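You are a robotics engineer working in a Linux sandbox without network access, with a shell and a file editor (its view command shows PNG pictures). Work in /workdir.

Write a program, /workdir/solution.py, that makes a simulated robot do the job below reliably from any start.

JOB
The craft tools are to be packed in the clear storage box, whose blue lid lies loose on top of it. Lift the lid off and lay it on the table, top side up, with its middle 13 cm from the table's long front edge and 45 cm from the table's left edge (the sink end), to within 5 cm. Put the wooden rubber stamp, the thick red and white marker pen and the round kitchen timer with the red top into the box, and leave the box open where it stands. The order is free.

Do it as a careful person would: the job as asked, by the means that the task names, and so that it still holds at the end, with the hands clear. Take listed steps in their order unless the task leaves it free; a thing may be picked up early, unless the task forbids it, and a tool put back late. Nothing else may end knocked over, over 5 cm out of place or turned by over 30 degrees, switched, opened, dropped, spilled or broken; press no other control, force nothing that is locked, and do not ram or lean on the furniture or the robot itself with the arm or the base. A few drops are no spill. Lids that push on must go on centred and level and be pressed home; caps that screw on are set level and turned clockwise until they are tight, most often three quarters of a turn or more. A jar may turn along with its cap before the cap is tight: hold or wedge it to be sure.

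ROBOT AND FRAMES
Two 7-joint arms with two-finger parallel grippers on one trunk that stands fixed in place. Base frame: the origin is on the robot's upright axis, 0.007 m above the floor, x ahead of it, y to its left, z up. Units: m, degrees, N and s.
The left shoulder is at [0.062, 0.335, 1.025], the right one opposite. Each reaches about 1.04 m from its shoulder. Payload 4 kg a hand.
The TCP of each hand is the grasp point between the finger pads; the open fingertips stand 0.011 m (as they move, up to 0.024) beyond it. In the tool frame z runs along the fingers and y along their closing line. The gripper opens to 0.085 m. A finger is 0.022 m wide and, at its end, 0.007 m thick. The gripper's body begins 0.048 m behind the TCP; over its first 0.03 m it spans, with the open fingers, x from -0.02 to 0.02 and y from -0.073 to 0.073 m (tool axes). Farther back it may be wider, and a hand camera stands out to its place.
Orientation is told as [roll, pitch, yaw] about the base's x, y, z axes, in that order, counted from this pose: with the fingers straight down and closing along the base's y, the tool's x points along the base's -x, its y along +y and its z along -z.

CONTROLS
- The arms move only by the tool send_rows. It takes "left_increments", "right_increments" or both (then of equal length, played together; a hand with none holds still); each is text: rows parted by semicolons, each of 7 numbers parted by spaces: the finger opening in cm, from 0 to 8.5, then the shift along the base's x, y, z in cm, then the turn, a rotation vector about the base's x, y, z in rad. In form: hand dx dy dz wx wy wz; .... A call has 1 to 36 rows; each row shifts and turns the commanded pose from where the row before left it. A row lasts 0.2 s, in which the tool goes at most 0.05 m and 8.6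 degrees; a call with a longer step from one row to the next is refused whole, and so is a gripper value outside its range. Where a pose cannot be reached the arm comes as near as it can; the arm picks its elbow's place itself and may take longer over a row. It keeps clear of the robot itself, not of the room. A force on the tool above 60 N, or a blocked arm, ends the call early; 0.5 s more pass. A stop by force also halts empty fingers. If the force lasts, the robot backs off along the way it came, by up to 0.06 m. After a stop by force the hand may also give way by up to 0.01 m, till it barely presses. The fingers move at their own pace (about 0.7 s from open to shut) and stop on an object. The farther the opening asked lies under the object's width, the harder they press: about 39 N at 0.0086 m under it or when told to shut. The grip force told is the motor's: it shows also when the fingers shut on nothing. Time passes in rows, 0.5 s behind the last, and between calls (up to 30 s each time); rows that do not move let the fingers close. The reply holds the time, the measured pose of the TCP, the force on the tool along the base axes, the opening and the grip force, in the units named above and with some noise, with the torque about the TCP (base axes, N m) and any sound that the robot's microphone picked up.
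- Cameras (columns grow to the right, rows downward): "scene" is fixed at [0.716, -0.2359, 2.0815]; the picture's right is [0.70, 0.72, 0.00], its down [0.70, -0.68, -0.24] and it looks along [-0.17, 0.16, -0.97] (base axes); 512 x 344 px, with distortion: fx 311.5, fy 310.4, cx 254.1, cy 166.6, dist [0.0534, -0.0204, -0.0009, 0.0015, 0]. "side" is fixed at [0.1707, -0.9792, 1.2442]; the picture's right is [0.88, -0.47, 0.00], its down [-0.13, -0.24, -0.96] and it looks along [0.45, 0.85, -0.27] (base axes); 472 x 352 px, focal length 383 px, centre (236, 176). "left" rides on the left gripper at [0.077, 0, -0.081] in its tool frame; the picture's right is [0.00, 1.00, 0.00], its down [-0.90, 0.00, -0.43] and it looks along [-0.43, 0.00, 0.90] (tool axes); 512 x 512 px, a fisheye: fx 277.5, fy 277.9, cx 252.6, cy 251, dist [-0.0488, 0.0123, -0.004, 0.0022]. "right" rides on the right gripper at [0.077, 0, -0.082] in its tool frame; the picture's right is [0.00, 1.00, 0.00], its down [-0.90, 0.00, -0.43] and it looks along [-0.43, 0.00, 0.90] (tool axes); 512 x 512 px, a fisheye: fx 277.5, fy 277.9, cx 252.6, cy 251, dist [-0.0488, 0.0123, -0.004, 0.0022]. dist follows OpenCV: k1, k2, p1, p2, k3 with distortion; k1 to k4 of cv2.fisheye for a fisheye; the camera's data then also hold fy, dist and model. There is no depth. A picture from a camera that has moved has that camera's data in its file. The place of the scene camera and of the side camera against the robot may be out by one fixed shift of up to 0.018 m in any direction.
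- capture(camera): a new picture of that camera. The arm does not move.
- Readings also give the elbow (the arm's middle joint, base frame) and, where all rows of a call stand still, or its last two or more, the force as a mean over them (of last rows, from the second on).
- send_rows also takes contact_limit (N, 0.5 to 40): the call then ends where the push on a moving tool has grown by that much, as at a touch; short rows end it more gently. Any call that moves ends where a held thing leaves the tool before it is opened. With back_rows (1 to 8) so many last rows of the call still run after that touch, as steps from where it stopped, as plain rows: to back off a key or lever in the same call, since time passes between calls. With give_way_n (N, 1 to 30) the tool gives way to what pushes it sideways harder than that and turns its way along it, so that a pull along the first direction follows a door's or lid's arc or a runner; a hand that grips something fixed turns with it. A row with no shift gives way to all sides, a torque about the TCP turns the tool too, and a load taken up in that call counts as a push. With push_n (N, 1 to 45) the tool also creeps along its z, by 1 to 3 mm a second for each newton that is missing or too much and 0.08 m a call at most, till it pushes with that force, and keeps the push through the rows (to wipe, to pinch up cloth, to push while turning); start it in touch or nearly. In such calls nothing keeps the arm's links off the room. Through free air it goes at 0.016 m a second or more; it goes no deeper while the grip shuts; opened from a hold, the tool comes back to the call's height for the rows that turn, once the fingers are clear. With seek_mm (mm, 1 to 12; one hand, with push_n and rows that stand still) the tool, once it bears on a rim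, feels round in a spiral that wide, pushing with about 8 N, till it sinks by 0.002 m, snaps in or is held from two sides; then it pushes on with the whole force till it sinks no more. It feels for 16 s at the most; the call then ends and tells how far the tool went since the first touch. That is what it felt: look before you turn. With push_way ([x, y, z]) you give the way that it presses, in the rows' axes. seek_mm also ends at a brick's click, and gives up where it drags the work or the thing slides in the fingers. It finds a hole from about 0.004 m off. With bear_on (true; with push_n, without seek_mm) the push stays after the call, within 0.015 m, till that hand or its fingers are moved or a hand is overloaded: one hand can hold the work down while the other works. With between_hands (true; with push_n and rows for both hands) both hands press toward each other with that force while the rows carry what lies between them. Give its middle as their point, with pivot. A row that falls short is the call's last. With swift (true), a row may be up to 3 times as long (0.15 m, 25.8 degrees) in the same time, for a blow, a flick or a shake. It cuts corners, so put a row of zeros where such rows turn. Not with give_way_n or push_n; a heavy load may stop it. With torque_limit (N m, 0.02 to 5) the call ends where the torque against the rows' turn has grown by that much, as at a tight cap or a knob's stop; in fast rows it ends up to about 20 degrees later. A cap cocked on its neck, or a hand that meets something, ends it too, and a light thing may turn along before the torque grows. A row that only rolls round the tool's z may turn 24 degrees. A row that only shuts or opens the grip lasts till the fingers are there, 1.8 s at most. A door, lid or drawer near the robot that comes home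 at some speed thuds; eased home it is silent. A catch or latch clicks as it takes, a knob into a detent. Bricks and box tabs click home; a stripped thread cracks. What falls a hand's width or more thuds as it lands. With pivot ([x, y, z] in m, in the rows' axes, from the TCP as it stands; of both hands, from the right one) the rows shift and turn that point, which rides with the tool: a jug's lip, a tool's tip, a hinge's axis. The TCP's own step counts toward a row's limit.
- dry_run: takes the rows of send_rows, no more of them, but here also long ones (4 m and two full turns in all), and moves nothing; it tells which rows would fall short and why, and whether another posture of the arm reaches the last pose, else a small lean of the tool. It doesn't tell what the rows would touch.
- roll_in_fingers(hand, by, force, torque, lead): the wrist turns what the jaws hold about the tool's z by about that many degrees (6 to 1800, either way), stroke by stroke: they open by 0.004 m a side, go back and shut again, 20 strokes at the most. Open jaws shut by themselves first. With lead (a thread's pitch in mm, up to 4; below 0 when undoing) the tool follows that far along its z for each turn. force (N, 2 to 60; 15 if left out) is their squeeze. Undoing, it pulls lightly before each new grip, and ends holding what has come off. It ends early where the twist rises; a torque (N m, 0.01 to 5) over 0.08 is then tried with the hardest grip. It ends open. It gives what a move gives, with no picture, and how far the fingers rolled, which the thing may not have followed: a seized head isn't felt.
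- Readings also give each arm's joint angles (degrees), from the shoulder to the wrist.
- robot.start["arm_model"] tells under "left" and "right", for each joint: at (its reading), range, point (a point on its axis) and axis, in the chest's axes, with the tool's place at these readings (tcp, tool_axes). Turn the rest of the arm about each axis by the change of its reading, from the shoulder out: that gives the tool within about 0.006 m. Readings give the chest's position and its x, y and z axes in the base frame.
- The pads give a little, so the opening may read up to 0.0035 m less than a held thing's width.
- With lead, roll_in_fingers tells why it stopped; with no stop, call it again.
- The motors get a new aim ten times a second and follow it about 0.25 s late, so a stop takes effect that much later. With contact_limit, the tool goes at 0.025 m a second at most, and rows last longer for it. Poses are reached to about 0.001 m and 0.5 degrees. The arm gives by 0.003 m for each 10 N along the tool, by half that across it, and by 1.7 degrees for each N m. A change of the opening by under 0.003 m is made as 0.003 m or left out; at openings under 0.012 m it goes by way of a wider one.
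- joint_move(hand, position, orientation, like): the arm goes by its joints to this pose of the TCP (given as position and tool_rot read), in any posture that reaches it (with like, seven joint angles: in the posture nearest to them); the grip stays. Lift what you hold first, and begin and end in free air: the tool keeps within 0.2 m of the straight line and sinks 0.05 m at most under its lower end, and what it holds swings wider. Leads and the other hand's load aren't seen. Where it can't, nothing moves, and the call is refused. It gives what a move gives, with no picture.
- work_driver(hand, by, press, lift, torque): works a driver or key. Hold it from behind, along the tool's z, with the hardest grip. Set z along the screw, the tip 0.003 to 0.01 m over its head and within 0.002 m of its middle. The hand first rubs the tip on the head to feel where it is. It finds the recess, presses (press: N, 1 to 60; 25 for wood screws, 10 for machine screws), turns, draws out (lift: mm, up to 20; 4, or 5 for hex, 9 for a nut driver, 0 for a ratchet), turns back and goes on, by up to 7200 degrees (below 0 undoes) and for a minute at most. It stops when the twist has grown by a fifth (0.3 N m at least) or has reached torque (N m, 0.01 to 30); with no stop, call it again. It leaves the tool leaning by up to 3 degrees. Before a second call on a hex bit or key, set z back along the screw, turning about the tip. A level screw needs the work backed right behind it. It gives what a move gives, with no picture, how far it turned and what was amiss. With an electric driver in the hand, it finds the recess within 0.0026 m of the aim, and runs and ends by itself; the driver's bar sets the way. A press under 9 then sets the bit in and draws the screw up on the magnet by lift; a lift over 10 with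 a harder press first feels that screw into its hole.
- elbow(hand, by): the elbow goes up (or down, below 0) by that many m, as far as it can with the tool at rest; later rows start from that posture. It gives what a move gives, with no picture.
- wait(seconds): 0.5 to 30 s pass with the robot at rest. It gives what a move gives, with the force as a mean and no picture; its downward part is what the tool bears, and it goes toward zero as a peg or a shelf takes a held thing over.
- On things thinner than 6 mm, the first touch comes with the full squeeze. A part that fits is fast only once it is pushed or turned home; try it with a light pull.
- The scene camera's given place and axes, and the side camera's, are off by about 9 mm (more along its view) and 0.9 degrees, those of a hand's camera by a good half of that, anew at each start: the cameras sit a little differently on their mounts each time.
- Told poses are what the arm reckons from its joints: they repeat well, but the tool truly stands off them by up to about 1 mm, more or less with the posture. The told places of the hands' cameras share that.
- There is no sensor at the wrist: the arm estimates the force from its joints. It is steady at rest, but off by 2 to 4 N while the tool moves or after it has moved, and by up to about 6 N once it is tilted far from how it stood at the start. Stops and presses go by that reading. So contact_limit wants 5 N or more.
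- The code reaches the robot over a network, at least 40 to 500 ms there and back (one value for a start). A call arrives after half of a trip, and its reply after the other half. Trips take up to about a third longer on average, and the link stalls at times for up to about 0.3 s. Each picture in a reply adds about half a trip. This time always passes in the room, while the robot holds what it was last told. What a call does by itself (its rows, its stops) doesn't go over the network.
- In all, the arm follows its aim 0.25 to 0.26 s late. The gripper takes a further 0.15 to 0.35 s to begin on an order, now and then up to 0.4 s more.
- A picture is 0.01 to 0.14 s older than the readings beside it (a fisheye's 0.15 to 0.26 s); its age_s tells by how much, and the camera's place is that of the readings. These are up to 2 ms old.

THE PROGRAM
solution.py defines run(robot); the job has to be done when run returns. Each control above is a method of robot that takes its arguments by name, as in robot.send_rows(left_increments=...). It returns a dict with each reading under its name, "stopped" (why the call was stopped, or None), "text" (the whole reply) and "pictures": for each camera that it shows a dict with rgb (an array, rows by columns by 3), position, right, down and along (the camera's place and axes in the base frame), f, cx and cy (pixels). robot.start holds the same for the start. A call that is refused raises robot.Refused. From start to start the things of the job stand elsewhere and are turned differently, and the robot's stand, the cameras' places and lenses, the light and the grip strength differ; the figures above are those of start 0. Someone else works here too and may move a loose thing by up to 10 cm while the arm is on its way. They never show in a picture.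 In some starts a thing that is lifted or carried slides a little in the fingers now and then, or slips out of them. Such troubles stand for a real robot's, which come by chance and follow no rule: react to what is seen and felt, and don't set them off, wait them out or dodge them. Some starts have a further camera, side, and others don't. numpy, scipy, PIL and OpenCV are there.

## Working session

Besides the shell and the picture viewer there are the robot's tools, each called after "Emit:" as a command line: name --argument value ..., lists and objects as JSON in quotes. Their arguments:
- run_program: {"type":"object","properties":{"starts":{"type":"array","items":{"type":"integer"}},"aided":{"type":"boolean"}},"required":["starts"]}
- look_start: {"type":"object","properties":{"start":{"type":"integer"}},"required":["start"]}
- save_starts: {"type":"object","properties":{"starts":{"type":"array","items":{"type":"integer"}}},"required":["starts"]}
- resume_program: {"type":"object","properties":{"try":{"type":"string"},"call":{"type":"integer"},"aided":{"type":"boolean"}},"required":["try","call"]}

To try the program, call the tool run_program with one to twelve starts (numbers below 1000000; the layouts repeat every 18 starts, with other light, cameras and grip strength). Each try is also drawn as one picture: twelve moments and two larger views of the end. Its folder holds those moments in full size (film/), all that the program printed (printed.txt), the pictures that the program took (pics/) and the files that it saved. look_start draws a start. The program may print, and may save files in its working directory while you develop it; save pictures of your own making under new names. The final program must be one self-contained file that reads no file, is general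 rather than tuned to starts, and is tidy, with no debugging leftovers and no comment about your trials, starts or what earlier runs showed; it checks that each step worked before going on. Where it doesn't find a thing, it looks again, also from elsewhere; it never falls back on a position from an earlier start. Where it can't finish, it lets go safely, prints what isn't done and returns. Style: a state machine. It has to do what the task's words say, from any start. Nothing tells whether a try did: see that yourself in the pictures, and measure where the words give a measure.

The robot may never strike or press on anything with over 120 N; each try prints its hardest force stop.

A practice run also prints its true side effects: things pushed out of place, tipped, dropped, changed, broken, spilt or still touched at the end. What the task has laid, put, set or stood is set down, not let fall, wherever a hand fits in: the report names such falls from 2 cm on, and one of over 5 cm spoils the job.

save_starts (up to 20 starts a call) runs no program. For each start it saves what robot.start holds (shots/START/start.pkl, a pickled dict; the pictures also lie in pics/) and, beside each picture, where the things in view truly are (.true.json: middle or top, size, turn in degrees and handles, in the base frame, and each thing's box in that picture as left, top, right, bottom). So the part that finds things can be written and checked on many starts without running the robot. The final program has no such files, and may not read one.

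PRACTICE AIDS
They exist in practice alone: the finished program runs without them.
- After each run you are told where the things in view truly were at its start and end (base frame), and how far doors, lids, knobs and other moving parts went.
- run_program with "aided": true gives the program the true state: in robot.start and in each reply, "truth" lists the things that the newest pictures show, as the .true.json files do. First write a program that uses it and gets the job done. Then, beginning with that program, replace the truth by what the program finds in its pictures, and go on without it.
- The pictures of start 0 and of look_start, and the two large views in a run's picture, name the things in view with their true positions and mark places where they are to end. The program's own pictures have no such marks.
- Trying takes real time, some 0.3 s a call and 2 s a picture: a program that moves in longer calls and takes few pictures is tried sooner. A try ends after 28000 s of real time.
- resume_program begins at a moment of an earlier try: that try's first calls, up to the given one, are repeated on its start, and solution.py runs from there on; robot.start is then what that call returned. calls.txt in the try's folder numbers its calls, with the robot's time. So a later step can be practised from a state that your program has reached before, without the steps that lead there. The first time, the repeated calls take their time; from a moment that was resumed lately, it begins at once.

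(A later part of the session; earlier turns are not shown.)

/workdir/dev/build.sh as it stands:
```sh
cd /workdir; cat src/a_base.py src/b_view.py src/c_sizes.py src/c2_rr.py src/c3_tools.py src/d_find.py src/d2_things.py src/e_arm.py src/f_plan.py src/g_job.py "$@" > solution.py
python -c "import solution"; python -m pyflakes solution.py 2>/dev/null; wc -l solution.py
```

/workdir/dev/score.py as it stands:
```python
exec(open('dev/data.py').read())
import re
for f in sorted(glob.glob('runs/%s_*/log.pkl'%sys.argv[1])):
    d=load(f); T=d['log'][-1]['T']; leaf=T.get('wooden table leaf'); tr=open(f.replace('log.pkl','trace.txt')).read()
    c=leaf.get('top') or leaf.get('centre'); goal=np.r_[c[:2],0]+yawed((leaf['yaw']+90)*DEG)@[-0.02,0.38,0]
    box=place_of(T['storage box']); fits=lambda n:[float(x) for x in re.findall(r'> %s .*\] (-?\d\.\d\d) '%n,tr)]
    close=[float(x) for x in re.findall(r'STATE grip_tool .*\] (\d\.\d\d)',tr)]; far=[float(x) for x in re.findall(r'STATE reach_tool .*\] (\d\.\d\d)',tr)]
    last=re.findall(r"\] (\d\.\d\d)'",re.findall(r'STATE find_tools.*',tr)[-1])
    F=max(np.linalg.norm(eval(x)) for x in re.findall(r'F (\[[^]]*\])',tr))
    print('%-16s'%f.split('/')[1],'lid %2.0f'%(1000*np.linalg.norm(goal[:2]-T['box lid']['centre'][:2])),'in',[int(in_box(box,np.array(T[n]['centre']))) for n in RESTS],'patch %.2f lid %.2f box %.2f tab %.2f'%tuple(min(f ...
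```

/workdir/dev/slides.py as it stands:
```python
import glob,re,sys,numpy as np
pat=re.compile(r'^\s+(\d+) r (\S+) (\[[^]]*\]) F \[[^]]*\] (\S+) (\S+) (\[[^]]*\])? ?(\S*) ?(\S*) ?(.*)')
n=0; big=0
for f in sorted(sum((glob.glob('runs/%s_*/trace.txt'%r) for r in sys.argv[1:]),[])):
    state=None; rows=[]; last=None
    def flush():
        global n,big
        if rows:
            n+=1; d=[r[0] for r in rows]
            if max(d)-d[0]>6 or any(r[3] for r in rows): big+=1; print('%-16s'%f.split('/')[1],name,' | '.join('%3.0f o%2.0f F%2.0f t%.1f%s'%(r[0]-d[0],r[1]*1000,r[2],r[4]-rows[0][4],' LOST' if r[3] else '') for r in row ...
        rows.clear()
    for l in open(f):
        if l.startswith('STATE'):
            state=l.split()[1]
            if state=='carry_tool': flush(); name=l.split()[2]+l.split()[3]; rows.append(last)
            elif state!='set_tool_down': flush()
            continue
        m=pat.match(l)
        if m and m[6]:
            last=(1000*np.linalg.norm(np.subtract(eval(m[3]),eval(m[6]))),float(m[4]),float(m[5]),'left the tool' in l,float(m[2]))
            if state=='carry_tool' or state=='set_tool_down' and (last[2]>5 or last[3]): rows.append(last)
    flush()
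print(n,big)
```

Emit:
run_program --starts '[90000,90001,90002,90003,90005,90007,90011,90013]' --aided true

```text
start 90000: the program ran to its end; ended at 446 s after 146 calls; force stops 0; side effects: none; picture: runs/035_start90000/film.png
truly, at the start (base frame, m): box lid middle [0.617, 0.035, 1.041], turned 3.0 degrees; kitchen timer middle [0.672, -0.531, 0.805], turned -29.0 degrees; storage box middle [0.637, 0.036, 0.908], turned -87.0 degrees; rubber stamp middle [0.657, -0.308, 0.826], turned 103.0 degrees; marker pen middle [0.544, -0.3, 0.796], turned -71.0 degrees
truly, at the end (base frame, m): box lid middle [0.561, 0.485, 0.799], turned -11.0 degrees; wooden table leaf top [0.613, 0.105, 0.787], turned -87.0 degrees; kitchen timer middle [0.673, -0.053, 0.844], turned 131.0 degrees; storage box middle [0.637, 0.036, 0.908], turned -87.0 degrees; rubber stamp middle [0.604, 0.123, 0.866], turned 23.0 degrees; marker pen middle [0.641, 0.032, 0.836], turned 69.0 degrees
truly, parts that move: dial turns from 0 (shut) to 355 (open) degrees: 0 at the start, 0 to 0 on the way, 0 at the end
Setback in carry_tool: the rubber stamp has slid in the fingers
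Setback in carry_tool: the kitchen timer has slid in the fingers
Lid and tools are in place.

start 90001: the program ran to its end; ended at 429 s after 141 calls; force stops 0; side effects: none; picture: runs/035_start90001/film.png
truly, at the start (base frame, m): box lid middle [0.53, -0.122, 1.028], turned -8.0 degrees; wooden table leaf top [0.584, 0.011, 0.774], turned -95.0 degrees; kitchen timer middle [0.572, -0.507, 0.791], turned 31.0 degrees; storage box middle [0.55, -0.124, 0.895], turned -98.0 degrees; rubber stamp middle [0.452, -0.503, 0.813], turned 82.0 degrees; marker pen middle [0.598, -0.666, 0.783], turned -63.0 degrees; plywood blank middle [0.541, -0.131, 0.808], turned -95.0 degrees
truly, at the end (base frame, m): box lid middle [0.583, 0.397, 0.786], turned -21.0 degrees; wooden table leaf top [0.584, 0.011, 0.774], turned -95.0 degrees; kitchen timer middle [0.512, -0.181, 0.831], turned 65.0 degrees; storage box middle [0.55, -0.124, 0.895], turned -98.0 degrees; rubber stamp middle [0.527, -0.063, 0.853], turned 116.0 degrees; marker pen middle [0.595, -0.135, 0.823], turned 76.0 degrees; dial middle [0.512, -0.181, 0.862], turned to 0.1 degrees (shut 0.0, open 355.0)
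truly, parts that move: dial turns from 0 (shut) to 355 (open) degrees: 0 at the start, 0 to 0.1 on the way, 0.1 at the end
Setback in carry_tool: the rubber stamp has slid in the fingers
Setback in recover: the right hand lost what it held
Setback in carry_tool: the kitchen timer has slid in the fingers
Setback in recover: the right hand lost what it held
On its way, the kitchen timer slipped out of the hand and fell.
On its way, the rubber stamp slipped out of the hand and fell.
Lid and tools are in place.

start 90002: the program ran to its end; ended at 439 s after 148 calls; force stops 0; side effects: none; picture: runs/035_start90002/film.png
truly, at the start (base frame, m): box lid middle [0.595, 0.05, 1.023], turned 179.0 degrees; kitchen timer middle [0.721, -0.276, 0.786], turned -73.0 degrees; storage box middle [0.575, 0.05, 0.89], turned 89.0 degrees; rubber stamp middle [0.707, -0.402, 0.808], turned -51.0 degrees; marker pen middle [0.583, -0.306, 0.778], turned -133.0 degrees
truly, at the end (base frame, m): box lid middle [0.56, 0.499, 0.781], turned 173.0 degrees; wooden table leaf top [0.609, 0.103, 0.769], turned -88.0 degrees; kitchen timer middle [0.544, -0.027, 0.826], turned -53.0 degrees; storage box middle [0.575, 0.05, 0.89], turned 89.0 degrees; rubber stamp middle [0.546, 0.138, 0.848], turned -172.0 degrees; marker pen middle [0.574, 0.08, 0.818], turned -153.0 degrees
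truly, parts that move: dial turns from 0 (shut) to 355 (open) degrees: 0 at the start, 0 to 0.1 on the way, 0.1 at the end
Setback in carry_tool: the kitchen timer has slid in the fingers
Setback in carry_tool: the rubber stamp has slid in the fingers
Lid and tools are in place.

start 90003: the program ran to its end; ended at 429 s after 143 calls; force stops 0; side effects: none; picture: runs/035_start90003/film.png
truly, at the start (base frame, m): box lid middle [0.607, 0.02, 1.038], turned 3.0 degrees; kitchen timer middle [0.547, -0.516, 0.801], turned -110.0 degrees; storage box middle [0.627, 0.021, 0.905], turned -87.0 degrees; rubber stamp middle [0.676, -0.244, 0.823], turned -51.0 degrees; marker pen middle [0.527, -0.388, 0.793], turned 164.0 degrees
truly, at the end (base frame, m): box lid middle [0.546, 0.467, 0.796], turned -13.0 degrees; wooden table leaf top [0.603, 0.09, 0.784], turned -87.0 degrees; kitchen timer middle [0.663, -0.07, 0.841], turned 50.0 degrees; storage box middle [0.627, 0.021, 0.905], turned -87.0 degrees; rubber stamp middle [0.595, 0.094, 0.863], turned -32.0 degrees; marker pen middle [0.627, 0.005, 0.833], turned -136.0 degrees
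truly, parts that move: dial turns from 0 (shut) to 355 (open) degrees: 0 at the start, 0 to 0.1 on the way, 0 at the end
Setback in carry_tool: the rubber stamp has slid in the fingers
Setback in carry_tool: the kitchen timer has slid in the fingers
Lid and tools are in place.

start 90005: the program ran to its end; ended at 412 s after 144 calls; force stops 0; side effects: none; picture: runs/035_start90005/film.png
truly, at the start (base frame, m): box lid middle [0.568, 0.038, 1.032], turned -2.0 degrees; kitchen timer middle [0.736, -0.403, 0.796], turned -99.0 degrees; storage box middle [0.588, 0.037, 0.9], turned -92.0 degrees; rubber stamp middle [0.499, -0.278, 0.818], turned 163.0 degrees; marker pen middle [0.554, -0.51, 0.788], turned -58.0 degrees
truly, at the end (base frame, m): box lid middle [0.57, 0.447, 0.791], turned -15.0 degrees; wooden table leaf top [0.613, 0.06, 0.779], turned -89.0 degrees; kitchen timer middle [0.556, -0.022, 0.836], turned -57.0 degrees; storage box middle [0.588, 0.037, 0.9], turned -92.0 degrees; rubber stamp middle [0.56, 0.112, 0.858], turned -97.0 degrees; marker pen middle [0.635, 0.039, 0.828], turned 82.0 degrees
truly, parts that move: dial turns from 0 (shut) to 355 (open) degrees: 0 at the start, 0 to 1.3 on the way, 0.7 at the end
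Setback in carry_tool: the rubber stamp has slid in the fingers
Setback in carry_tool: the kitchen timer has slid in the fingers
Lid and tools are in place.

start 90007: the program ran to its end; ended at 492 s after 157 calls; force stops 0; side effects: none; picture: runs/035_start90007/film.png
truly, at the start (base frame, m): box lid middle [0.627, 0.022, 1.028], turned 1.0 degrees; kitchen timer middle [0.728, -0.337, 0.791], turned 90.0 degrees; storage box middle [0.647, 0.023, 0.895], turned -89.0 degrees; rubber stamp middle [0.552, -0.519, 0.813], turned 89.0 degrees; marker pen middle [0.64, -0.44, 0.783], turned 6.0 degrees
truly, at the end (base frame, m): box lid middle [0.583, 0.472, 0.786], turned -13.0 degrees; wooden table leaf top [0.626, 0.092, 0.774], turned -89.0 degrees; kitchen timer middle [0.619, -0.04, 0.831], turned -141.0 degrees; storage box middle [0.647, 0.023, 0.895], turned -89.0 degrees; rubber stamp middle [0.697, 0.033, 0.836], turned -108.0 degrees; marker pen middle [0.649, 0.065, 0.823], turned 26.0 degrees
truly, parts that move: dial turns from 0 (shut) to 355 (open) degrees: 0 at the start, 0 to 0 on the way, 0 at the end
Setback in carry_tool: the right hand lost what it held
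Setback in carry_tool: the rubber stamp has slid in the fingers
Setback in carry_tool: the right hand lost what it held
On its way, the kitchen timer slipped out of the hand and fell.
On its way, the rubber stamp slipped out of the hand and fell.
Lid and tools are in place.

start 90011: the program ran to its end; ended at 507 s after 161 calls; force stops 0; side effects: none; picture: runs/035_start90011/film.png
truly, at the start (base frame, m): box lid middle [0.6, 0.157, 1.038], turned -172.0 degrees; kitchen timer middle [0.676, -0.104, 0.801], turned 62.0 degrees; storage box middle [0.58, 0.154, 0.905], turned 98.0 degrees; rubber stamp middle [0.516, -0.104, 0.823], turned 147.0 degrees; marker pen middle [0.507, -0.49, 0.793], turned -71.0 degrees
truly, at the end (base frame, m): box lid middle [0.522, 0.543, 0.796], turned 174.0 degrees; kitchen timer middle [0.565, 0.057, 0.841], turned 166.0 degrees; storage box middle [0.58, 0.154, 0.905], turned 98.0 degrees; rubber stamp middle [0.542, 0.225, 0.863], turned 151.0 degrees; marker pen middle [0.58, 0.148, 0.833], turned 28.0 degrees
truly, parts that move: dial turns from 0 (shut) to 355 (open) degrees: 0 at the start, 0 to 0 on the way, 0 at the end
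Setback in carry_tool: the right hand lost what it held
Setback in carry_tool: the rubber stamp has slid in the fingers
Setback in carry_tool: the right hand lost what it held
On its way, the kitchen timer slipped out of the hand and fell.
On its way, the marker pen slipped out of the hand and fell.
Lid and tools are in place.

start 90013: the program ran to its end; ended at 488 s after 158 calls; force stops 0; side effects: none; picture: runs/035_start90013/film.png
truly, at the start (base frame, m): box lid middle [0.565, -0.078, 1.036], turned -6.0 degrees; kitchen timer middle [0.61, -0.394, 0.799], turned -92.0 degrees; storage box middle [0.585, -0.08, 0.903], turned -96.0 degrees; rubber stamp middle [0.634, -0.501, 0.821], turned 96.0 degrees; marker pen middle [0.53, -0.376, 0.791], turned -114.0 degrees
truly, at the end (base frame, m): box lid middle [0.584, 0.377, 0.794], turned -23.0 degrees; wooden table leaf top [0.573, -0.009, 0.782], turned -96.0 degrees; kitchen timer middle [0.546, -0.139, 0.839], turned -26.0 degrees; storage box middle [0.585, -0.08, 0.903], turned -96.0 degrees; rubber stamp middle [0.54, -0.051, 0.861], turned 115.0 degrees; marker pen middle [0.604, -0.052, 0.831], turned 105.0 degrees
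truly, parts that move: dial turns from 0 (shut) to 355 (open) degrees: 0 at the start, 0 to 0.1 on the way, 0.1 at the end
Setback in carry_tool: the right hand lost what it held
Setback in carry_tool: the rubber stamp has slid in the fingers
Setback in carry_tool: the right hand lost what it held
On its way, the kitchen timer slipped out of the hand and fell.
On its way, the rubber stamp slipped out of the hand and fell.
Lid and tools are in place.
```

```bash
cd /workdir && for d in runs/035_*; do echo $d; grep "inject\|> sag" $d/trace.txt | tr -s ' ' | sed -z 's/inject \([0-9]*\)\n/inject \1/g'; done; python dev/score.py 035; python dev/slides.py 035
```

```text
runs/035_start90000
 > sag mar r0 best 2 seated 0.53 slid 0.00 False
 inject 24 > sag rub r0 best 21 seated 0.32 slid 0.37 True
 > sag rub r0 best -2 seated 0.42 slid 0.14 False
 inject 35 > sag kit r0 best 31 seated 0.28 slid 0.52 True
 inject 9 > sag kit r0 best 5 seated 0.53 slid 0.20 False
runs/035_start90001
 inject 21 > sag rub r0 best 21 seated 0.20 slid 0.33 True
 > sag rub r0 best 3 seated 0.31 slid 0.13 False
 inject 31 > sag kit r0 best 29 seated 0.28 slid 0.46 True
 inject 5 > sag kit r0 best 3 seated 0.57 slid 0.25 False
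 > sag mar r0 best 2 seated 0.53 slid 0.00 False
runs/035_start90002
 inject 36 > sag kit r0 best 37 seated 0.34 slid 0.42 True
 inject 6 > sag kit r0 best 4 seated 0.52 slid 0.16 False
 > sag mar r0 best -3 seated 0.54 slid 0.00 False
 inject 26 > sag rub r0 best 27 seated 0.18 slid 0.41 True
 > sag rub r0 best 0 seated 0.42 slid 0.13 False
runs/035_start90003
 inject 27 > sag rub r0 best 24 seated 0.26 slid 0.34 True
 > sag rub r0 best 1 seated 0.37 slid 0.22 False
 > sag mar r0 best -3 seated 0.52 slid 0.00 False
 inject 39 > sag kit r0 best 36 seated 0.31 slid 0.48 True
 inject 9 > sag kit r0 best 5 seated 0.55 slid 0.22 False
runs/035_start90005
 inject 23 > sag rub r0 best 24 seated 0.29 slid 0.34 True
 > sag rub r0 best 0 seated 0.38 slid 0.33 False
 inject 34 > sag kit r0 best 30 seated 0.31 slid 0.41 True
 inject 5 > sag kit r0 best 4 seated 0.47 slid 0.17 False
 > sag mar r0 best 1 seated 0.53 slid 0.00 False
runs/035_start90007
 inject 25 inject 2 > sag kit r0 best 3 seated 0.48 slid 0.20 False
 > sag mar r0 best 1 seated 0.45 slid 0.00 False
 inject 27 > sag rub r0 best 28 seated 0.17 slid 0.37 True
 > sag rub r3 best 2 seated 0.20 slid 0.11 False
runs/035_start90011
 inject 30 inject 9 > sag kit r0 best 8 seated 0.55 slid 0.22 False
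 inject 22 > sag rub r0 best 23 seated 0.29 slid 0.34 True
 > sag rub r0 best 5 seated 0.33 slid 0.11 False
 > sag mar r0 best -2 seated 0.51 slid 0.00 False
runs/035_start90013
 inject 30 inject 7 > sag kit r0 best 4 seated 0.46 slid 0.16 False
 > sag mar r0 best 9 seated 0.58 slid 0.00 False
 inject 23 > sag rub r0 best 20 seated 0.22 slid 0.30 True
 > sag rub r0 best 8 seated 0.33 slid 0.23 False
035_start90000   lid 12 in [1, 1, 1] patch 0.88 lid 0.55 box 0.39 tab 0.56 far 0.54 close 0.38 packed 0.45 F 5 sb 2
035_start90001   lid 15 in [1, 1, 1] patch 0.96 lid 0.58 box 0.50 tab 0.42 far 0.50 close 0.53 packed 0.41 F 3 sb 4
035_start90002   lid 23 in [1, 1, 1] patch 0.85 lid 0.55 box 0.37 tab 0.24 far 0.31 close 0.39 packed 0.44 F 7 sb 2
035_start90003   lid 17 in [1, 1, 1] patch 1.00 lid 0.59 box 0.56 tab 0.63 far 0.39 close 0.44 packed 0.48 F 4 sb 2
035_start90005   lid 18 in [1, 1, 1] patch 0.98 lid 0.58 box 0.48 tab 0.52 far 0.46 close 0.53 packed 0.53 F 8 sb 2
035_start90007   lid 16 in [1, 1, 1] patch 0.87 lid 0.64 box 0.42 tab 0.31 far 0.36 close 0.45 packed 0.44 F 7 sb 3
035_start90011   lid 25 in [1, 1, 1] patch 0.99 lid 0.57 box 0.40 tab 0.61 far 0.52 close 0.51 packed 0.45 F 6 sb 3
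035_start90013   lid 11 in [1, 1, 1] patch 0.95 lid 0.61 box 0.47 tab 0.48 far 0.45 close 0.53 packed 0.36 F 8 sb 3
035_start90001   kitr0   0 o61 F26 t0.0 |   0 o61 F26 t4.0 |   3 o61 F26 t7.6 |   8 o61 F26 t15.4 |   8 o61 F25 t20.7
035_start90007   kitr0   0 o62 F32 t0.0 |  60 o51 F 1 t3.7 LOST
035_start90007   kitr0   0 o61 F33 t0.0 |   4 o61 F32 t6.2 |   4 o61 F33 t9.4 |   4 o61 F33 t17.4 |   8 o61 F32 t22.7
035_start90007   rubr0   0 o25 F33 t0.0 | 115 o 0 F26 t6.3 LOST
035_start90011   kitr0   0 o62 F22 t0.0 |  49 o12 F 2 t2.5 LOST
035_start90011   marr0   0 o17 F23 t0.0 |  36 o 0 F18 t4.8 LOST
035_start90013   kitr0   0 o62 F21 t0.0 |  50 o23 F 1 t2.6 LOST
035_start90013   rubr0   0 o25 F21 t0.0 |  56 o 0 F17 t2.5 LOST
035_start90013   rubr0   0 o25 F20 t0.0 |   4 o25 F21 t5.3 |   6 o25 F21 t9.9 |   6 o25 F21 t18.6 |   6 o25 F21 t23.4
43 9
```

```bash
cd /workdir && bash dev/build.sh && md5sum solution.py && diff /tmp/final_v1.py solution.py; cp solution.py /tmp/final_v2.py
```

```text
1585 solution.py
802414e784637fc24d9edcee78e94d70  solution.py
281a282,287
>     def carried(self, start, end):
>         """The same view, as if the hand that took it in one pose had stood in another."""
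>         view, turning = copy.copy(self), start.axes @ end.axes.T
>         view.eye, view.axes = end.point + (self.eye - start.point) @ turning, self.axes @ turning
>         return view
> 
435c441
< LONGEST_SLIDE = 0.065  # of a thing in the fingers
---
> SAFE_SLIDE, LONGEST_SLIDE = 0.015, 0.065  # of a thing in the fingers
457,459c463,465
< # A shape at rest: the point at which it is gripped, its width there, how far above the
< # ground the fingertips then are, and whether they may close on it from any side.
< Rest = namedtuple("Rest", "parts balls grip width tip_height any_way")
---
> # A shape at rest: the point at which it is gripped, its width there, how far above the ground
> # and below its top the fingertips then are, and whether they may close on it from any side.
> Rest = namedtuple("Rest", "parts balls grip width tip_height tip_depth any_way")
474a481
>     balls = balls_at(pose, np.array(balls) / 1000)
476,477c483,484
<                 balls_at(pose, np.array(balls) / 1000), pose.point + grip * axes[:, 2],
<                 width, tip_height, any_way=tilt % 180 == 0)
---
>                 balls, pose.point + grip * axes[:, 2], width, tip_height,
>                 tip_depth=balls[:, 2:].sum(1).max() - tip_height, any_way=tilt % 180 == 0)
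694a702,715
> def sag_fit(view, thing, sag):
>     """How well the edges in a view bear out a tool that hangs so far below its place."""
>     pixels, ways, _ = silhouette(view, thing.rest, thing.place - [0, 0, sag, 0])
>     trace = Trace(view, pixels + grid(spread(8, 2), spread(8, 2))[:, None], ways)
>     return (trace.match(1.5).sum(1) / np.maximum(trace.seen().sum(1), len(pixels) / 3)).max()
> 
> 
> def has_sagged(view, thing):
>     """Whether a held tool has slid too far down the fingers to be lifted high."""
>     sags = np.arange(-0.003, thing.rest.tip_depth - 0.01, 0.001)
>     fits = np.array([sag_fit(view, thing, sag) for sag in sags])
>     return fits.max() > fits[sags < SAFE_SLIDE].max() + 0.03
> 
> 
1186c1207
<         self.handled, self.over_box = set(), set()
---
>         self.handled, self.over_box, self.dropped = set(), set(), set()
1216c1237,1239
<         print("Not done: %s." % "; ".join(undone) if undone else "The job is done.")
---
>         for name in sorted(self.dropped):
>             print("On its way, the %s slipped out of the hand and fell." % name)
>         print("Not done: %s." % "; ".join(undone) if undone else "Lid and tools are in place.")
1235a1259,1260
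>         if any(arm.load_way and not arm.holding for arm in (self.left, self.right)):
>             self.dropped.add(self.tool.name if self.lid_laid else "lid")
1516c1541
<             lifts.append(tool.rest.balls[:, 2:].sum(1).max() - tool.rest.tip_height + 0.01)
---
>             lifts.append(tool.rest.tip_depth + 0.01)
1520c1545
<         """Takes the tool low over the table to the box, and up over the rim."""
---
>         """Takes the tool low over the table to the box and, if it sits well, over the rim."""
1526,1528c1551,1555
<         for way, step in ((low, GENTLE_STEP), (over, FULL_STEP)):
<             arm.follow(way[1:], step)
<             require(arm.holding, "the %s slipped out of the hand" % tool.name)
---
>         arm.follow(low[1:], GENTLE_STEP)
>         require(arm.holding and not has_sagged(arm.look().carried(arm.pose, hold), tool),
>                 "the %s has slid in the fingers" % tool.name)
>         arm.follow(over[1:])
>         require(arm.holding, "the %s slipped out of the hand" % tool.name)
```

Emit:
run_program --starts '[700014,700015,700016,700017,700018,700019,700020,700021]'

```text
start 700014: the program ran to its end; ended at 435 s after 144 calls; force stops 0; side effects: none; picture: runs/036_start700014/film.png
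truly, at the start (base frame, m): box lid middle [0.606, 0.105, 1.027], turned 175.0 degrees; wooden table leaf top [0.586, 0.15, 0.774], turned -86.0 degrees; kitchen timer middle [0.667, -0.453, 0.791], turned 94.0 degrees; storage box middle [0.586, 0.107, 0.895], turned 85.0 degrees; rubber stamp middle [0.72, -0.21, 0.813], turned 11.0 degrees; marker pen middle [0.742, -0.374, 0.783], turned -91.0 degrees
truly, at the end (base frame, m): box lid middle [0.536, 0.53, 0.785], turned 163.0 degrees; wooden table leaf top [0.586, 0.15, 0.774], turned -86.0 degrees; kitchen timer middle [0.614, 0.019, 0.845], turned 37.0 degrees; storage box middle [0.586, 0.107, 0.895], turned 85.0 degrees; rubber stamp middle [0.556, 0.188, 0.853], turned 26.0 degrees; marker pen middle [0.59, 0.097, 0.821], turned 48.0 degrees
truly, parts that move: dial turns from 0 (shut) to 355 (open) degrees: 0 at the start, 0 to 0.1 on the way, 0 at the end
Setback in carry_tool: the right hand lost what it held
Setback in carry_tool: the right hand lost what it held
On its way, the kitchen timer slipped out of the hand and fell.
Lid and tools are in place.

start 700015: the program ran to its end; ended at 295 s after 102 calls; force stops 0; side effects: none; picture: runs/036_start700015/film.png
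truly, at the start (base frame, m): box lid middle [0.565, -0.078, 1.031], turned -6.0 degrees; kitchen timer middle [0.61, -0.394, 0.795], turned -92.0 degrees; storage box middle [0.585, -0.08, 0.898], turned -96.0 degrees; rubber stamp middle [0.634, -0.501, 0.816], turned 96.0 degrees; marker pen middle [0.53, -0.376, 0.787], turned -114.0 degrees; plywood blank middle [0.576, -0.088, 0.811], turned -93.0 degrees
truly, at the end (base frame, m): box lid middle [0.585, 0.38, 0.789], turned -22.0 degrees; wooden table leaf top [0.573, -0.009, 0.778], turned -96.0 degrees; kitchen timer middle [0.551, -0.132, 0.835], turned -32.0 degrees; storage box middle [0.585, -0.08, 0.898], turned -96.0 degrees; rubber stamp middle [0.643, 0.005, 0.856], turned 135.0 degrees; marker pen middle [0.591, -0.031, 0.826], turned -55.0 degrees
truly, parts that move: dial turns from 0 (shut) to 355 (open) degrees: 0 at the start, 0 to 0 on the way, 0 at the end
Lid and tools are in place.

start 700016: the program ran to its end; ended at 288 s after 105 calls; force stops 0; side effects: none; picture: runs/036_start700016/film.png
truly, at the start (base frame, m): box lid middle [0.682, 0.158, 1.037], turned 179.0 degrees; wooden table leaf top [0.648, 0.136, 0.783], turned -88.0 degrees; kitchen timer middle [0.679, -0.239, 0.801], turned -14.0 degrees; storage box middle [0.662, 0.158, 0.904], turned 89.0 degrees; rubber stamp middle [0.546, -0.25, 0.822], turned -113.0 degrees; marker pen middle [0.571, -0.43, 0.792], turned -8.0 degrees
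truly, at the end (base frame, m): box lid middle [0.604, 0.543, 0.795], turned 169.0 degrees; wooden table leaf top [0.648, 0.136, 0.783], turned -88.0 degrees; kitchen timer middle [0.647, 0.081, 0.841], turned 26.0 degrees; storage box middle [0.662, 0.158, 0.904], turned 89.0 degrees; rubber stamp middle [0.662, 0.228, 0.862], turned -50.0 degrees; marker pen middle [0.664, 0.157, 0.832], turned -48.0 degrees
truly, parts that move: dial turns from 0 (shut) to 355 (open) degrees: 0 at the start, 0 to 0.2 on the way, 0.2 at the end
Lid and tools are in place.

start 700017: the program ran to its end; ended at 278 s after 102 calls; force stops 0; side effects: none; picture: runs/036_start700017/film.png
truly, at the start (base frame, m): box lid middle [0.541, 0.108, 1.024], turned 4.0 degrees; kitchen timer middle [0.709, -0.391, 0.788], turned -110.0 degrees; storage box middle [0.561, 0.11, 0.892], turned -86.0 degrees; rubber stamp middle [0.705, -0.156, 0.81], turned 78.0 degrees; marker pen middle [0.512, -0.363, 0.78], turned -91.0 degrees
truly, at the end (base frame, m): box lid middle [0.494, 0.533, 0.783], turned -7.0 degrees; wooden table leaf top [0.564, 0.162, 0.771], turned -85.0 degrees; kitchen timer middle [0.599, 0.019, 0.828], turned -151.0 degrees; storage box middle [0.561, 0.11, 0.892], turned -86.0 degrees; rubber stamp middle [0.528, 0.185, 0.85], turned 78.0 degrees; marker pen middle [0.565, 0.092, 0.82], turned 48.0 degrees
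truly, parts that move: dial turns from 0 (shut) to 355 (open) degrees: 0 at the start, 0 to 0 on the way, 0 at the end
Lid and tools are in place.

start 700018: the program ran to its end; ended at 288 s after 104 calls; force stops 0; side effects: none; picture: runs/036_start700018/film.png
truly, at the start (base frame, m): box lid middle [0.61, 0.105, 1.033], turned 7.0 degrees; kitchen timer middle [0.731, -0.139, 0.797], turned -9.0 degrees; storage box middle [0.63, 0.108, 0.901], turned -83.0 degrees; rubber stamp middle [0.517, -0.171, 0.819], turned 78.0 degrees; marker pen middle [0.748, -0.298, 0.789], turned 69.0 degrees
truly, at the end (base frame, m): box lid middle [0.521, 0.553, 0.792], turned -4.0 degrees; wooden table leaf top [0.602, 0.175, 0.78], turned -83.0 degrees; kitchen timer middle [0.643, 0.018, 0.837], turned -169.0 degrees; storage box middle [0.63, 0.108, 0.901], turned -83.0 degrees; rubber stamp middle [0.623, 0.18, 0.859], turned 118.0 degrees; marker pen middle [0.632, 0.093, 0.829], turned -31.0 degrees
truly, parts that move: dial turns from 0 (shut) to 355 (open) degrees: 0 at the start, 0 to 0.1 on the way, 0.1 at the end
Lid and tools are in place.

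start 700019: the program ran to its end; ended at 296 s after 106 calls; force stops 0; side effects: none; picture: runs/036_start700019/film.png
truly, at the start (base frame, m): box lid middle [0.584, -0.024, 1.027], turned -176.0 degrees; kitchen timer middle [0.579, -0.493, 0.79], turned 106.0 degrees; storage box middle [0.564, -0.025, 0.894], turned 94.0 degrees; rubber stamp middle [0.572, -0.405, 0.812], turned 45.0 degrees; marker pen middle [0.691, -0.56, 0.782], turned 40.0 degrees; plywood blank middle [0.571, -0.016, 0.807], turned 97.0 degrees; plywood blank middle [0.568, -0.025, 0.795], turned 94.0 degrees; plywood blank middle [0.564, -0.033, 0.783], turned 91.0 degrees
truly, at the end (base frame, m): box lid middle [0.548, 0.44, 0.785], turned 164.0 degrees; wooden table leaf top [0.59, 0.065, 0.773], turned -89.0 degrees; kitchen timer middle [0.538, -0.102, 0.83], turned 166.0 degrees; storage box middle [0.564, -0.025, 0.894], turned 94.0 degrees; rubber stamp middle [0.528, 0.049, 0.852], turned 85.0 degrees; marker pen middle [0.593, -0.021, 0.822], turned 99.0 degrees
truly, parts that move: dial turns from 0 (shut) to 355 (open) degrees: 0 at the start, 0 to 0 on the way, 0 at the end
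Lid and tools are in place.

start 700020: the program ran to its end; ended at 290 s after 102 calls; force stops 0; side effects: none; picture: runs/036_start700020/film.png
truly, at the start (base frame, m): box lid middle [0.617, 0.035, 1.024], turned 3.0 degrees; kitchen timer middle [0.672, -0.531, 0.788], turned -29.0 degrees; storage box middle [0.637, 0.036, 0.891], turned -87.0 degrees; rubber stamp middle [0.657, -0.308, 0.809], turned 103.0 degrees; marker pen middle [0.544, -0.3, 0.78], turned -71.0 degrees
truly, at the end (base frame, m): box lid middle [0.552, 0.486, 0.782], turned -11.0 degrees; wooden table leaf top [0.613, 0.104, 0.771], turned -87.0 degrees; kitchen timer middle [0.673, -0.056, 0.828], turned 111.0 degrees; storage box middle [0.637, 0.036, 0.891], turned -87.0 degrees; rubber stamp middle [0.589, 0.091, 0.849], turned 63.0 degrees; marker pen middle [0.639, 0.032, 0.819], turned 69.0 degrees
truly, parts that move: dial turns from 0 (shut) to 355 (open) degrees: 0 at the start, 0 to 0 on the way, 0 at the end
Lid and tools are in place.

start 700021: the program ran to its end; ended at 282 s after 102 calls; force stops 0; side effects: none; picture: runs/036_start700021/film.png
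truly, at the start (base frame, m): box lid middle [0.53, -0.122, 1.039], turned -8.0 degrees; kitchen timer middle [0.572, -0.507, 0.802], turned 31.0 degrees; storage box middle [0.55, -0.125, 0.906], turned -98.0 degrees; rubber stamp middle [0.452, -0.503, 0.824], turned 82.0 degrees; marker pen middle [0.597, -0.666, 0.794], turned -63.0 degrees; plywood blank middle [0.541, -0.131, 0.819], turned -95.0 degrees
truly, at the end (base frame, m): box lid middle [0.589, 0.4, 0.797], turned -20.0 degrees; wooden table leaf top [0.584, 0.011, 0.785], turned -95.0 degrees; kitchen timer middle [0.512, -0.175, 0.842], turned 71.0 degrees; storage box middle [0.55, -0.125, 0.906], turned -98.0 degrees; rubber stamp middle [0.528, -0.054, 0.864], turned 104.0 degrees; marker pen middle [0.595, -0.126, 0.834], turned 76.0 degrees; dial middle [0.512, -0.175, 0.873], turned to 0.0 degrees (shut 0.0, open 355.0)
truly, parts that move: dial turns from 0 (shut) to 355 (open) degrees: 0 at the start, 0 to 0 on the way, 0 at the end
Lid and tools are in place.
```

Emit:
run_program --starts '[700022,700023,700024,700025,700026,700027,700028,700029,700030,700031]'

```text
start 700022: the program ran to its end; ended at 303 s after 106 calls; force stops 0; side effects: none; picture: runs/037_start700022/film.png
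truly, at the start (base frame, m): box lid middle [0.595, 0.05, 1.029], turned 179.0 degrees; kitchen timer middle [0.721, -0.276, 0.792], turned -73.0 degrees; storage box middle [0.575, 0.05, 0.896], turned 89.0 degrees; rubber stamp middle [0.707, -0.402, 0.814], turned -51.0 degrees; marker pen middle [0.583, -0.306, 0.784], turned -133.0 degrees
truly, at the end (base frame, m): box lid middle [0.563, 0.482, 0.787], turned 169.0 degrees; wooden table leaf top [0.609, 0.103, 0.775], turned -88.0 degrees; kitchen timer middle [0.544, -0.007, 0.832], turned -73.0 degrees; storage box middle [0.575, 0.05, 0.896], turned 89.0 degrees; rubber stamp middle [0.546, 0.143, 0.854], turned -11.0 degrees; marker pen middle [0.575, 0.099, 0.824], turned -154.0 degrees
truly, parts that move: dial turns from 0 (shut) to 355 (open) degrees: 0 at the start, 0 to 0 on the way, 0 at the end
Lid and tools are in place.

start 700023: the program ran to its end; ended at 357 s after 120 calls; force stops 0; side effects: none; picture: runs/037_start700023/film.png
truly, at the start (base frame, m): box lid middle [0.607, 0.02, 1.025], turned 3.0 degrees; kitchen timer middle [0.547, -0.516, 0.789], turned -110.0 degrees; storage box middle [0.627, 0.021, 0.893], turned -87.0 degrees; rubber stamp middle [0.676, -0.244, 0.811], turned -51.0 degrees; marker pen middle [0.527, -0.388, 0.781], turned 164.0 degrees
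truly, at the end (base frame, m): box lid middle [0.554, 0.476, 0.784], turned -11.0 degrees; wooden table leaf top [0.603, 0.09, 0.772], turned -87.0 degrees; kitchen timer middle [0.676, -0.064, 0.829], turned -122.0 degrees; storage box middle [0.627, 0.021, 0.893], turned -87.0 degrees; rubber stamp middle [0.608, 0.102, 0.851], turned -51.0 degrees; marker pen middle [0.628, -0.004, 0.821], turned -137.0 degrees
truly, parts that move: dial turns from 0 (shut) to 355 (open) degrees: 0 at the start, 0 to 0.1 on the way, 0.1 at the end
Setback in carry_tool: the right hand lost what it held
On its way, the kitchen timer slipped out of the hand and fell.
Lid and tools are in place.

start 700024: the program ran to its end; ended at 278 s after 106 calls; force stops 0; side effects: none; picture: runs/037_start700024/film.png
truly, at the start (base frame, m): box lid middle [0.631, 0.019, 1.04], turned 172.0 degrees; wooden table leaf top [0.639, 0.117, 0.787], turned -89.0 degrees; kitchen timer middle [0.722, -0.481, 0.804], turned 143.0 degrees; storage box middle [0.611, 0.022, 0.908], turned 82.0 degrees; rubber stamp middle [0.685, -0.25, 0.826], turned -97.0 degrees; marker pen middle [0.581, -0.622, 0.796], turned 27.0 degrees
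truly, at the end (base frame, m): box lid middle [0.594, 0.498, 0.799], turned 170.0 degrees; wooden table leaf top [0.639, 0.117, 0.787], turned -89.0 degrees; kitchen timer middle [0.57, -0.044, 0.844], turned -177.0 degrees; storage box middle [0.611, 0.022, 0.908], turned 82.0 degrees; rubber stamp middle [0.592, 0.103, 0.866], turned -100.0 degrees; marker pen middle [0.641, 0.021, 0.836], turned 87.0 degrees
truly, parts that move: dial turns from 0 (shut) to 355 (open) degrees: 0 at the start, 0 to 0.2 on the way, 0.2 at the end
Lid and tools are in place.

start 700025: the program ran to its end; ended at 286 s after 103 calls; force stops 0; side effects: none; picture: runs/037_start700025/film.png
truly, at the start (base frame, m): box lid middle [0.568, 0.038, 1.036], turned -2.0 degrees; kitchen timer middle [0.736, -0.403, 0.8], turned -99.0 degrees; storage box middle [0.588, 0.037, 0.903], turned -92.0 degrees; rubber stamp middle [0.499, -0.278, 0.821], turned 163.0 degrees; marker pen middle [0.554, -0.51, 0.791], turned -58.0 degrees
truly, at the end (base frame, m): box lid middle [0.572, 0.445, 0.794], turned -15.0 degrees; kitchen timer middle [0.558, -0.02, 0.839], turned -59.0 degrees; storage box middle [0.588, 0.037, 0.903], turned -92.0 degrees; rubber stamp middle [0.56, 0.115, 0.861], turned -97.0 degrees; marker pen middle [0.62, 0.051, 0.831], turned 102.0 degrees
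truly, parts that move: dial turns from 0 (shut) to 355 (open) degrees: 0 at the start, 0 to 0 on the way, 0 at the end
Lid and tools are in place.

start 700026: the program ran to its end; ended at 357 s after 123 calls; force stops 0; side effects: none; picture: runs/037_start700026/film.png
truly, at the start (base frame, m): box lid middle [0.618, -0.053, 1.024], turned 174.0 degrees; kitchen timer middle [0.664, -0.611, 0.788], turned -91.0 degrees; storage box middle [0.598, -0.051, 0.891], turned 84.0 degrees; rubber stamp middle [0.544, -0.329, 0.809], turned 155.0 degrees; marker pen middle [0.537, -0.54, 0.779], turned -172.0 degrees
truly, at the end (base frame, m): box lid middle [0.64, 0.407, 0.782], turned 164.0 degrees; wooden table leaf top [0.647, 0.018, 0.77], turned -94.0 degrees; kitchen timer middle [0.633, -0.146, 0.828], turned -111.0 degrees; storage box middle [0.598, -0.051, 0.891], turned 84.0 degrees; rubber stamp middle [0.572, 0.012, 0.849], turned -128.0 degrees; marker pen middle [0.594, -0.078, 0.819], turned -131.0 degrees
truly, parts that move: dial turns from 0 (shut) to 355 (open) degrees: 0 at the start, 0 to 0 on the way, 0 at the end
Setback in carry_tool: the right hand lost what it held
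On its way, the rubber stamp slipped out of the hand and fell.
Lid and tools are in place.

start 700027: the program ran to its end; ended at 328 s after 102 calls; force stops 0; side effects: none; picture: runs/037_start700027/film.png
truly, at the start (base frame, m): box lid middle [0.627, 0.022, 1.027], turned 1.0 degrees; kitchen timer middle [0.728, -0.337, 0.79], turned 90.0 degrees; storage box middle [0.647, 0.023, 0.894], turned -89.0 degrees; rubber stamp middle [0.552, -0.519, 0.812], turned 89.0 degrees; marker pen middle [0.64, -0.44, 0.782], turned 6.0 degrees
truly, at the end (base frame, m): box lid middle [0.585, 0.462, 0.785], turned -13.0 degrees; wooden table leaf top [0.626, 0.092, 0.773], turned -89.0 degrees; kitchen timer middle [0.619, -0.035, 0.83], turned 93.0 degrees; storage box middle [0.647, 0.023, 0.894], turned -89.0 degrees; rubber stamp middle [0.615, 0.115, 0.852], turned 29.0 degrees; marker pen middle [0.647, 0.07, 0.822], turned 26.0 degrees
truly, parts that move: dial turns from 0 (shut) to 355 (open) degrees: 0 at the start, 0 to 0 on the way, 0 at the end
Lid and tools are in place.

start 700028: the program ran to its end; ended at 299 s after 106 calls; force stops 0; side effects: none; picture: runs/037_start700028/film.png
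truly, at the start (base frame, m): box lid middle [0.576, -0.054, 1.026], turned 167.0 degrees; kitchen timer middle [0.56, -0.437, 0.789], turned 158.0 degrees; storage box middle [0.556, -0.05, 0.893], turned 77.0 degrees; rubber stamp middle [0.458, -0.577, 0.811], turned 135.0 degrees; marker pen middle [0.45, -0.354, 0.781], turned -99.0 degrees
truly, at the end (base frame, m): box lid middle [0.566, 0.401, 0.784], turned 159.0 degrees; wooden table leaf top [0.575, 0.024, 0.772], turned -94.0 degrees; kitchen timer middle [0.584, -0.145, 0.829], turned -42.0 degrees; storage box middle [0.556, -0.05, 0.893], turned 77.0 degrees; rubber stamp middle [0.531, 0.041, 0.851], turned -149.0 degrees; marker pen middle [0.561, -0.047, 0.821], turned 59.0 degrees
truly, parts that move: dial turns from 0 (shut) to 355 (open) degrees: 0 at the start, 0 to 0.3 on the way, 0.3 at the end
Lid and tools are in place.

start 700029: the program ran to its end; ended at 290 s after 102 calls; force stops 0; side effects: none; picture: runs/037_start700029/film.png
truly, at the start (base frame, m): box lid middle [0.451, 0.092, 1.039], turned 5.0 degrees; kitchen timer middle [0.509, -0.175, 0.803], turned 107.0 degrees; storage box middle [0.471, 0.094, 0.906], turned -85.0 degrees; rubber stamp middle [0.61, -0.231, 0.824], turned 145.0 degrees; marker pen middle [0.604, -0.542, 0.794], turned 92.0 degrees; plywood blank middle [0.464, 0.085, 0.819], turned -82.0 degrees; dial middle [0.509, -0.175, 0.833], turned to 0.0 degrees (shut 0.0, open 355.0); plywood blank middle [0.467, 0.094, 0.807], turned -85.0 degrees; plywood blank middle [0.47, 0.102, 0.795], turned -88.0 degrees
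truly, at the end (base frame, m): box lid middle [0.382, 0.534, 0.797], turned -17.0 degrees; wooden table leaf top [0.444, 0.162, 0.785], turned -85.0 degrees; kitchen timer middle [0.448, 0.018, 0.842], turned -133.0 degrees; storage box middle [0.471, 0.094, 0.906], turned -85.0 degrees; rubber stamp middle [0.449, 0.166, 0.864], turned 165.0 degrees; marker pen middle [0.473, 0.097, 0.834], turned 152.0 degrees
truly, parts that move: dial turns from 0 (shut) to 355 (open) degrees: 0 at the start, 0 to 0 on the way, 0 at the end
Lid and tools are in place.

start 700030: the program ran to its end; ended at 364 s after 123 calls; force stops 0; side effects: none; picture: runs/037_start700030/film.png
truly, at the start (base frame, m): box lid middle [0.578, 0.078, 1.042], turned 11.0 degrees; kitchen timer middle [0.692, -0.19, 0.806], turned 9.0 degrees; storage box middle [0.598, 0.081, 0.91], turned -79.0 degrees; rubber stamp middle [0.719, -0.423, 0.828], turned 179.0 degrees; marker pen middle [0.724, -0.337, 0.798], turned 156.0 degrees
truly, at the end (base frame, m): box lid middle [0.548, 0.485, 0.8], turned -11.0 degrees; kitchen timer middle [0.586, -0.015, 0.846], turned 105.0 degrees; storage box middle [0.598, 0.081, 0.91], turned -79.0 degrees; rubber stamp middle [0.532, 0.162, 0.868], turned -140.0 degrees; marker pen middle [0.613, 0.084, 0.838], turned 135.0 degrees
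truly, parts that move: dial turns from 0 (shut) to 355 (open) degrees: 0 at the start, 0 to 0.1 on the way, 0.1 at the end
Setback in carry_tool: the kitchen timer has slid in the fingers
Lid and tools are in place.

start 700031: the program ran to its end; ended at 319 s after 107 calls; force stops 0; side effects: none; picture: runs/037_start700031/film.png
truly, at the start (base frame, m): box lid middle [0.6, 0.157, 1.029], turned -172.0 degrees; kitchen timer middle [0.676, -0.104, 0.793], turned 62.0 degrees; storage box middle [0.58, 0.154, 0.896], turned 98.0 degrees; rubber stamp middle [0.516, -0.104, 0.814], turned 147.0 degrees; marker pen middle [0.507, -0.49, 0.784], turned -71.0 degrees
truly, at the end (base frame, m): box lid middle [0.519, 0.549, 0.787], turned 173.0 degrees; wooden table leaf top [0.579, 0.146, 0.775], turned -87.0 degrees; kitchen timer middle [0.581, 0.06, 0.832], turned -178.0 degrees; storage box middle [0.58, 0.154, 0.896], turned 98.0 degrees; rubber stamp middle [0.556, 0.227, 0.854], turned 128.0 degrees; marker pen middle [0.583, 0.151, 0.824], turned 48.0 degrees
truly, parts that move: dial turns from 0 (shut) to 355 (open) degrees: 0 at the start, 0 to 0 on the way, 0 at the end
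Lid and tools are in place.
```

```bash
cd /workdir && cat > /tmp/chk.py <<'EOF'
import numpy as np
# start: lid xy, leaf xy yaw, box xy yaw, timer, stamp, marker
D={14:(.536,.53,.586,.15,-86,.586,.107,85,.614,.019,.556,.188,.59,.097),
15:(.585,.38,.573,-.009,-96,.585,-.08,-96,.551,-.132,.643,.005,.591,-.031),
16:(.604,.543,.648,.136,-88,.662,.158,89,.647,.081,.662,.228,.664,.157),
17:(.494,.533,.564,.162,-85,.561,.11,-86,.599,.019,.528,.185,.565,.092),
18:(.521,.553,.602,.175,-83,.63,.108,-83,.643,.018,.623,.18,.632,.093),
19:(.548,.44,.59,.065,-89,.564,-.025,94,.538,-.102,.528,.049,.593,-.021),
20:(.552,.486,.613,.104,-87,.637,.036,-87,.673,-.056,.589,.091,.639,.032),
21:(.589,.4,.584,.011,-95,.55,-.125,-98,.512,-.175,.528,-.054,.595,-.126),
22:(.563,.482,.609,.103,-88,.575,.05,89,.544,-.007,.546,.143,.575,.099),
23:(.554,.476,.603,.09,-87,.627,.021,-87,.676,-.064,.608,.102,.628,-.004),
24:(.594,.498,.639,.117,-89,.611,.022,82,.57,-.044,.592,.103,.641,.021),
25:(.572,.445,.613,.06,-89,.588,.037,-92,.558,-.02,.56,.115,.62,.051),
26:(.64,.407,.647,.018,-94,.598,-.051,84,.633,-.146,.572,.012,.594,-.078),
27:(.585,.462,.626,.092,-89,.647,.023,-89,.619,-.035,.615,.115,.647,.07),
28:(.566,.401,.575,.024,-94,.556,-.05,77,.584,-.145,.531,.041,.561,-.047),
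29:(.382,.534,.444,.162,-85,.471,.094,-85,.448,.018,.449,.166,.473,.097),
30:(.548,.485,.601,.082,-87,.598,.081,-79,.586,-.015,.532,.162,.613,.084),
31:(.519,.549,.579,.146,-87,.58,.154,98,.581,.06,.556,.227,.583,.151)}
R=lambda a:np.array([[np.cos(a),-np.sin(a)],[np.sin(a),np.cos(a)]])
for k,v in D.items():
    v=np.array(v); g=v[2:4]+R(np.radians(v[4]+90))@[-.02,.38]; loc=(v[8:].reshape(3,2)-v[5:7])@R(np.radians(v[7]))
    print(700000+k,'lid off %2.0f mm'%(1000*np.linalg.norm(g-v[:2])),'tools inside',(np.abs(loc)<[.16,.105]).all())
EOF
python /tmp/chk.py; md5sum solution.py runs/036_start700014/solution.py runs/037_start700031/solution.py; grep -n "#" solution.py | grep -v "# ---"
```

```text
700014 lid off  4 mm tools inside True
700015 lid off 12 mm tools inside True
700016 lid off 30 mm tools inside True
700017 lid off 18 mm tools inside True
700018 lid off 15 mm tools inside True
700019 lid off 16 mm tools inside True
700020 lid off 21 mm tools inside True
700021 lid off 12 mm tools inside True
700022 lid off 13 mm tools inside True
700023 lid off 12 mm tools inside True
700024 lid off 18 mm tools inside True
700025 lid off 15 mm tools inside True
700026 lid off 16 mm tools inside True
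700027 lid off 17 mm tools inside True
700028 lid off 16 mm tools inside True
700029 lid off 10 mm tools inside True
700030 lid off 28 mm tools inside True
700031 lid off 32 mm tools inside True
802414e784637fc24d9edcee78e94d70  solution.py
802414e784637fc24d9edcee78e94d70  runs/036_start700014/solution.py
802414e784637fc24d9edcee78e94d70  runs/037_start700031/solution.py
423:# Lid: x along its length.  Box: y along its length.  Both from their underside.
431:# Lines round the clear box: height, inset, and how much paler it looks within than without.
434:# Table: from its front left corner, x away from the robot, y to the left.
441:SAFE_SLIDE, LONGEST_SLIDE = 0.015, 0.065  # of a thing in the fingers
443:LID_RAISE = 0.003  # the shutting fingers lift the lid rather than press it on the rim
463:# A shape at rest: the point at which it is gripped, its width there, how far above the ground
464:# and below its top the fingertips then are, and whether they may close on it from any side.
487:# Each shape stands along z: its convex parts, and balls (in millimetres) that cover it.
503:# The ways in which each tool can rest, the usual one first.
1049:# A way down for the right hand, from high over near to its end, and the least room on it.
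1180:# Places of a hand's camera: in the base frame, from the lid on the box, from the foot of the box.
```

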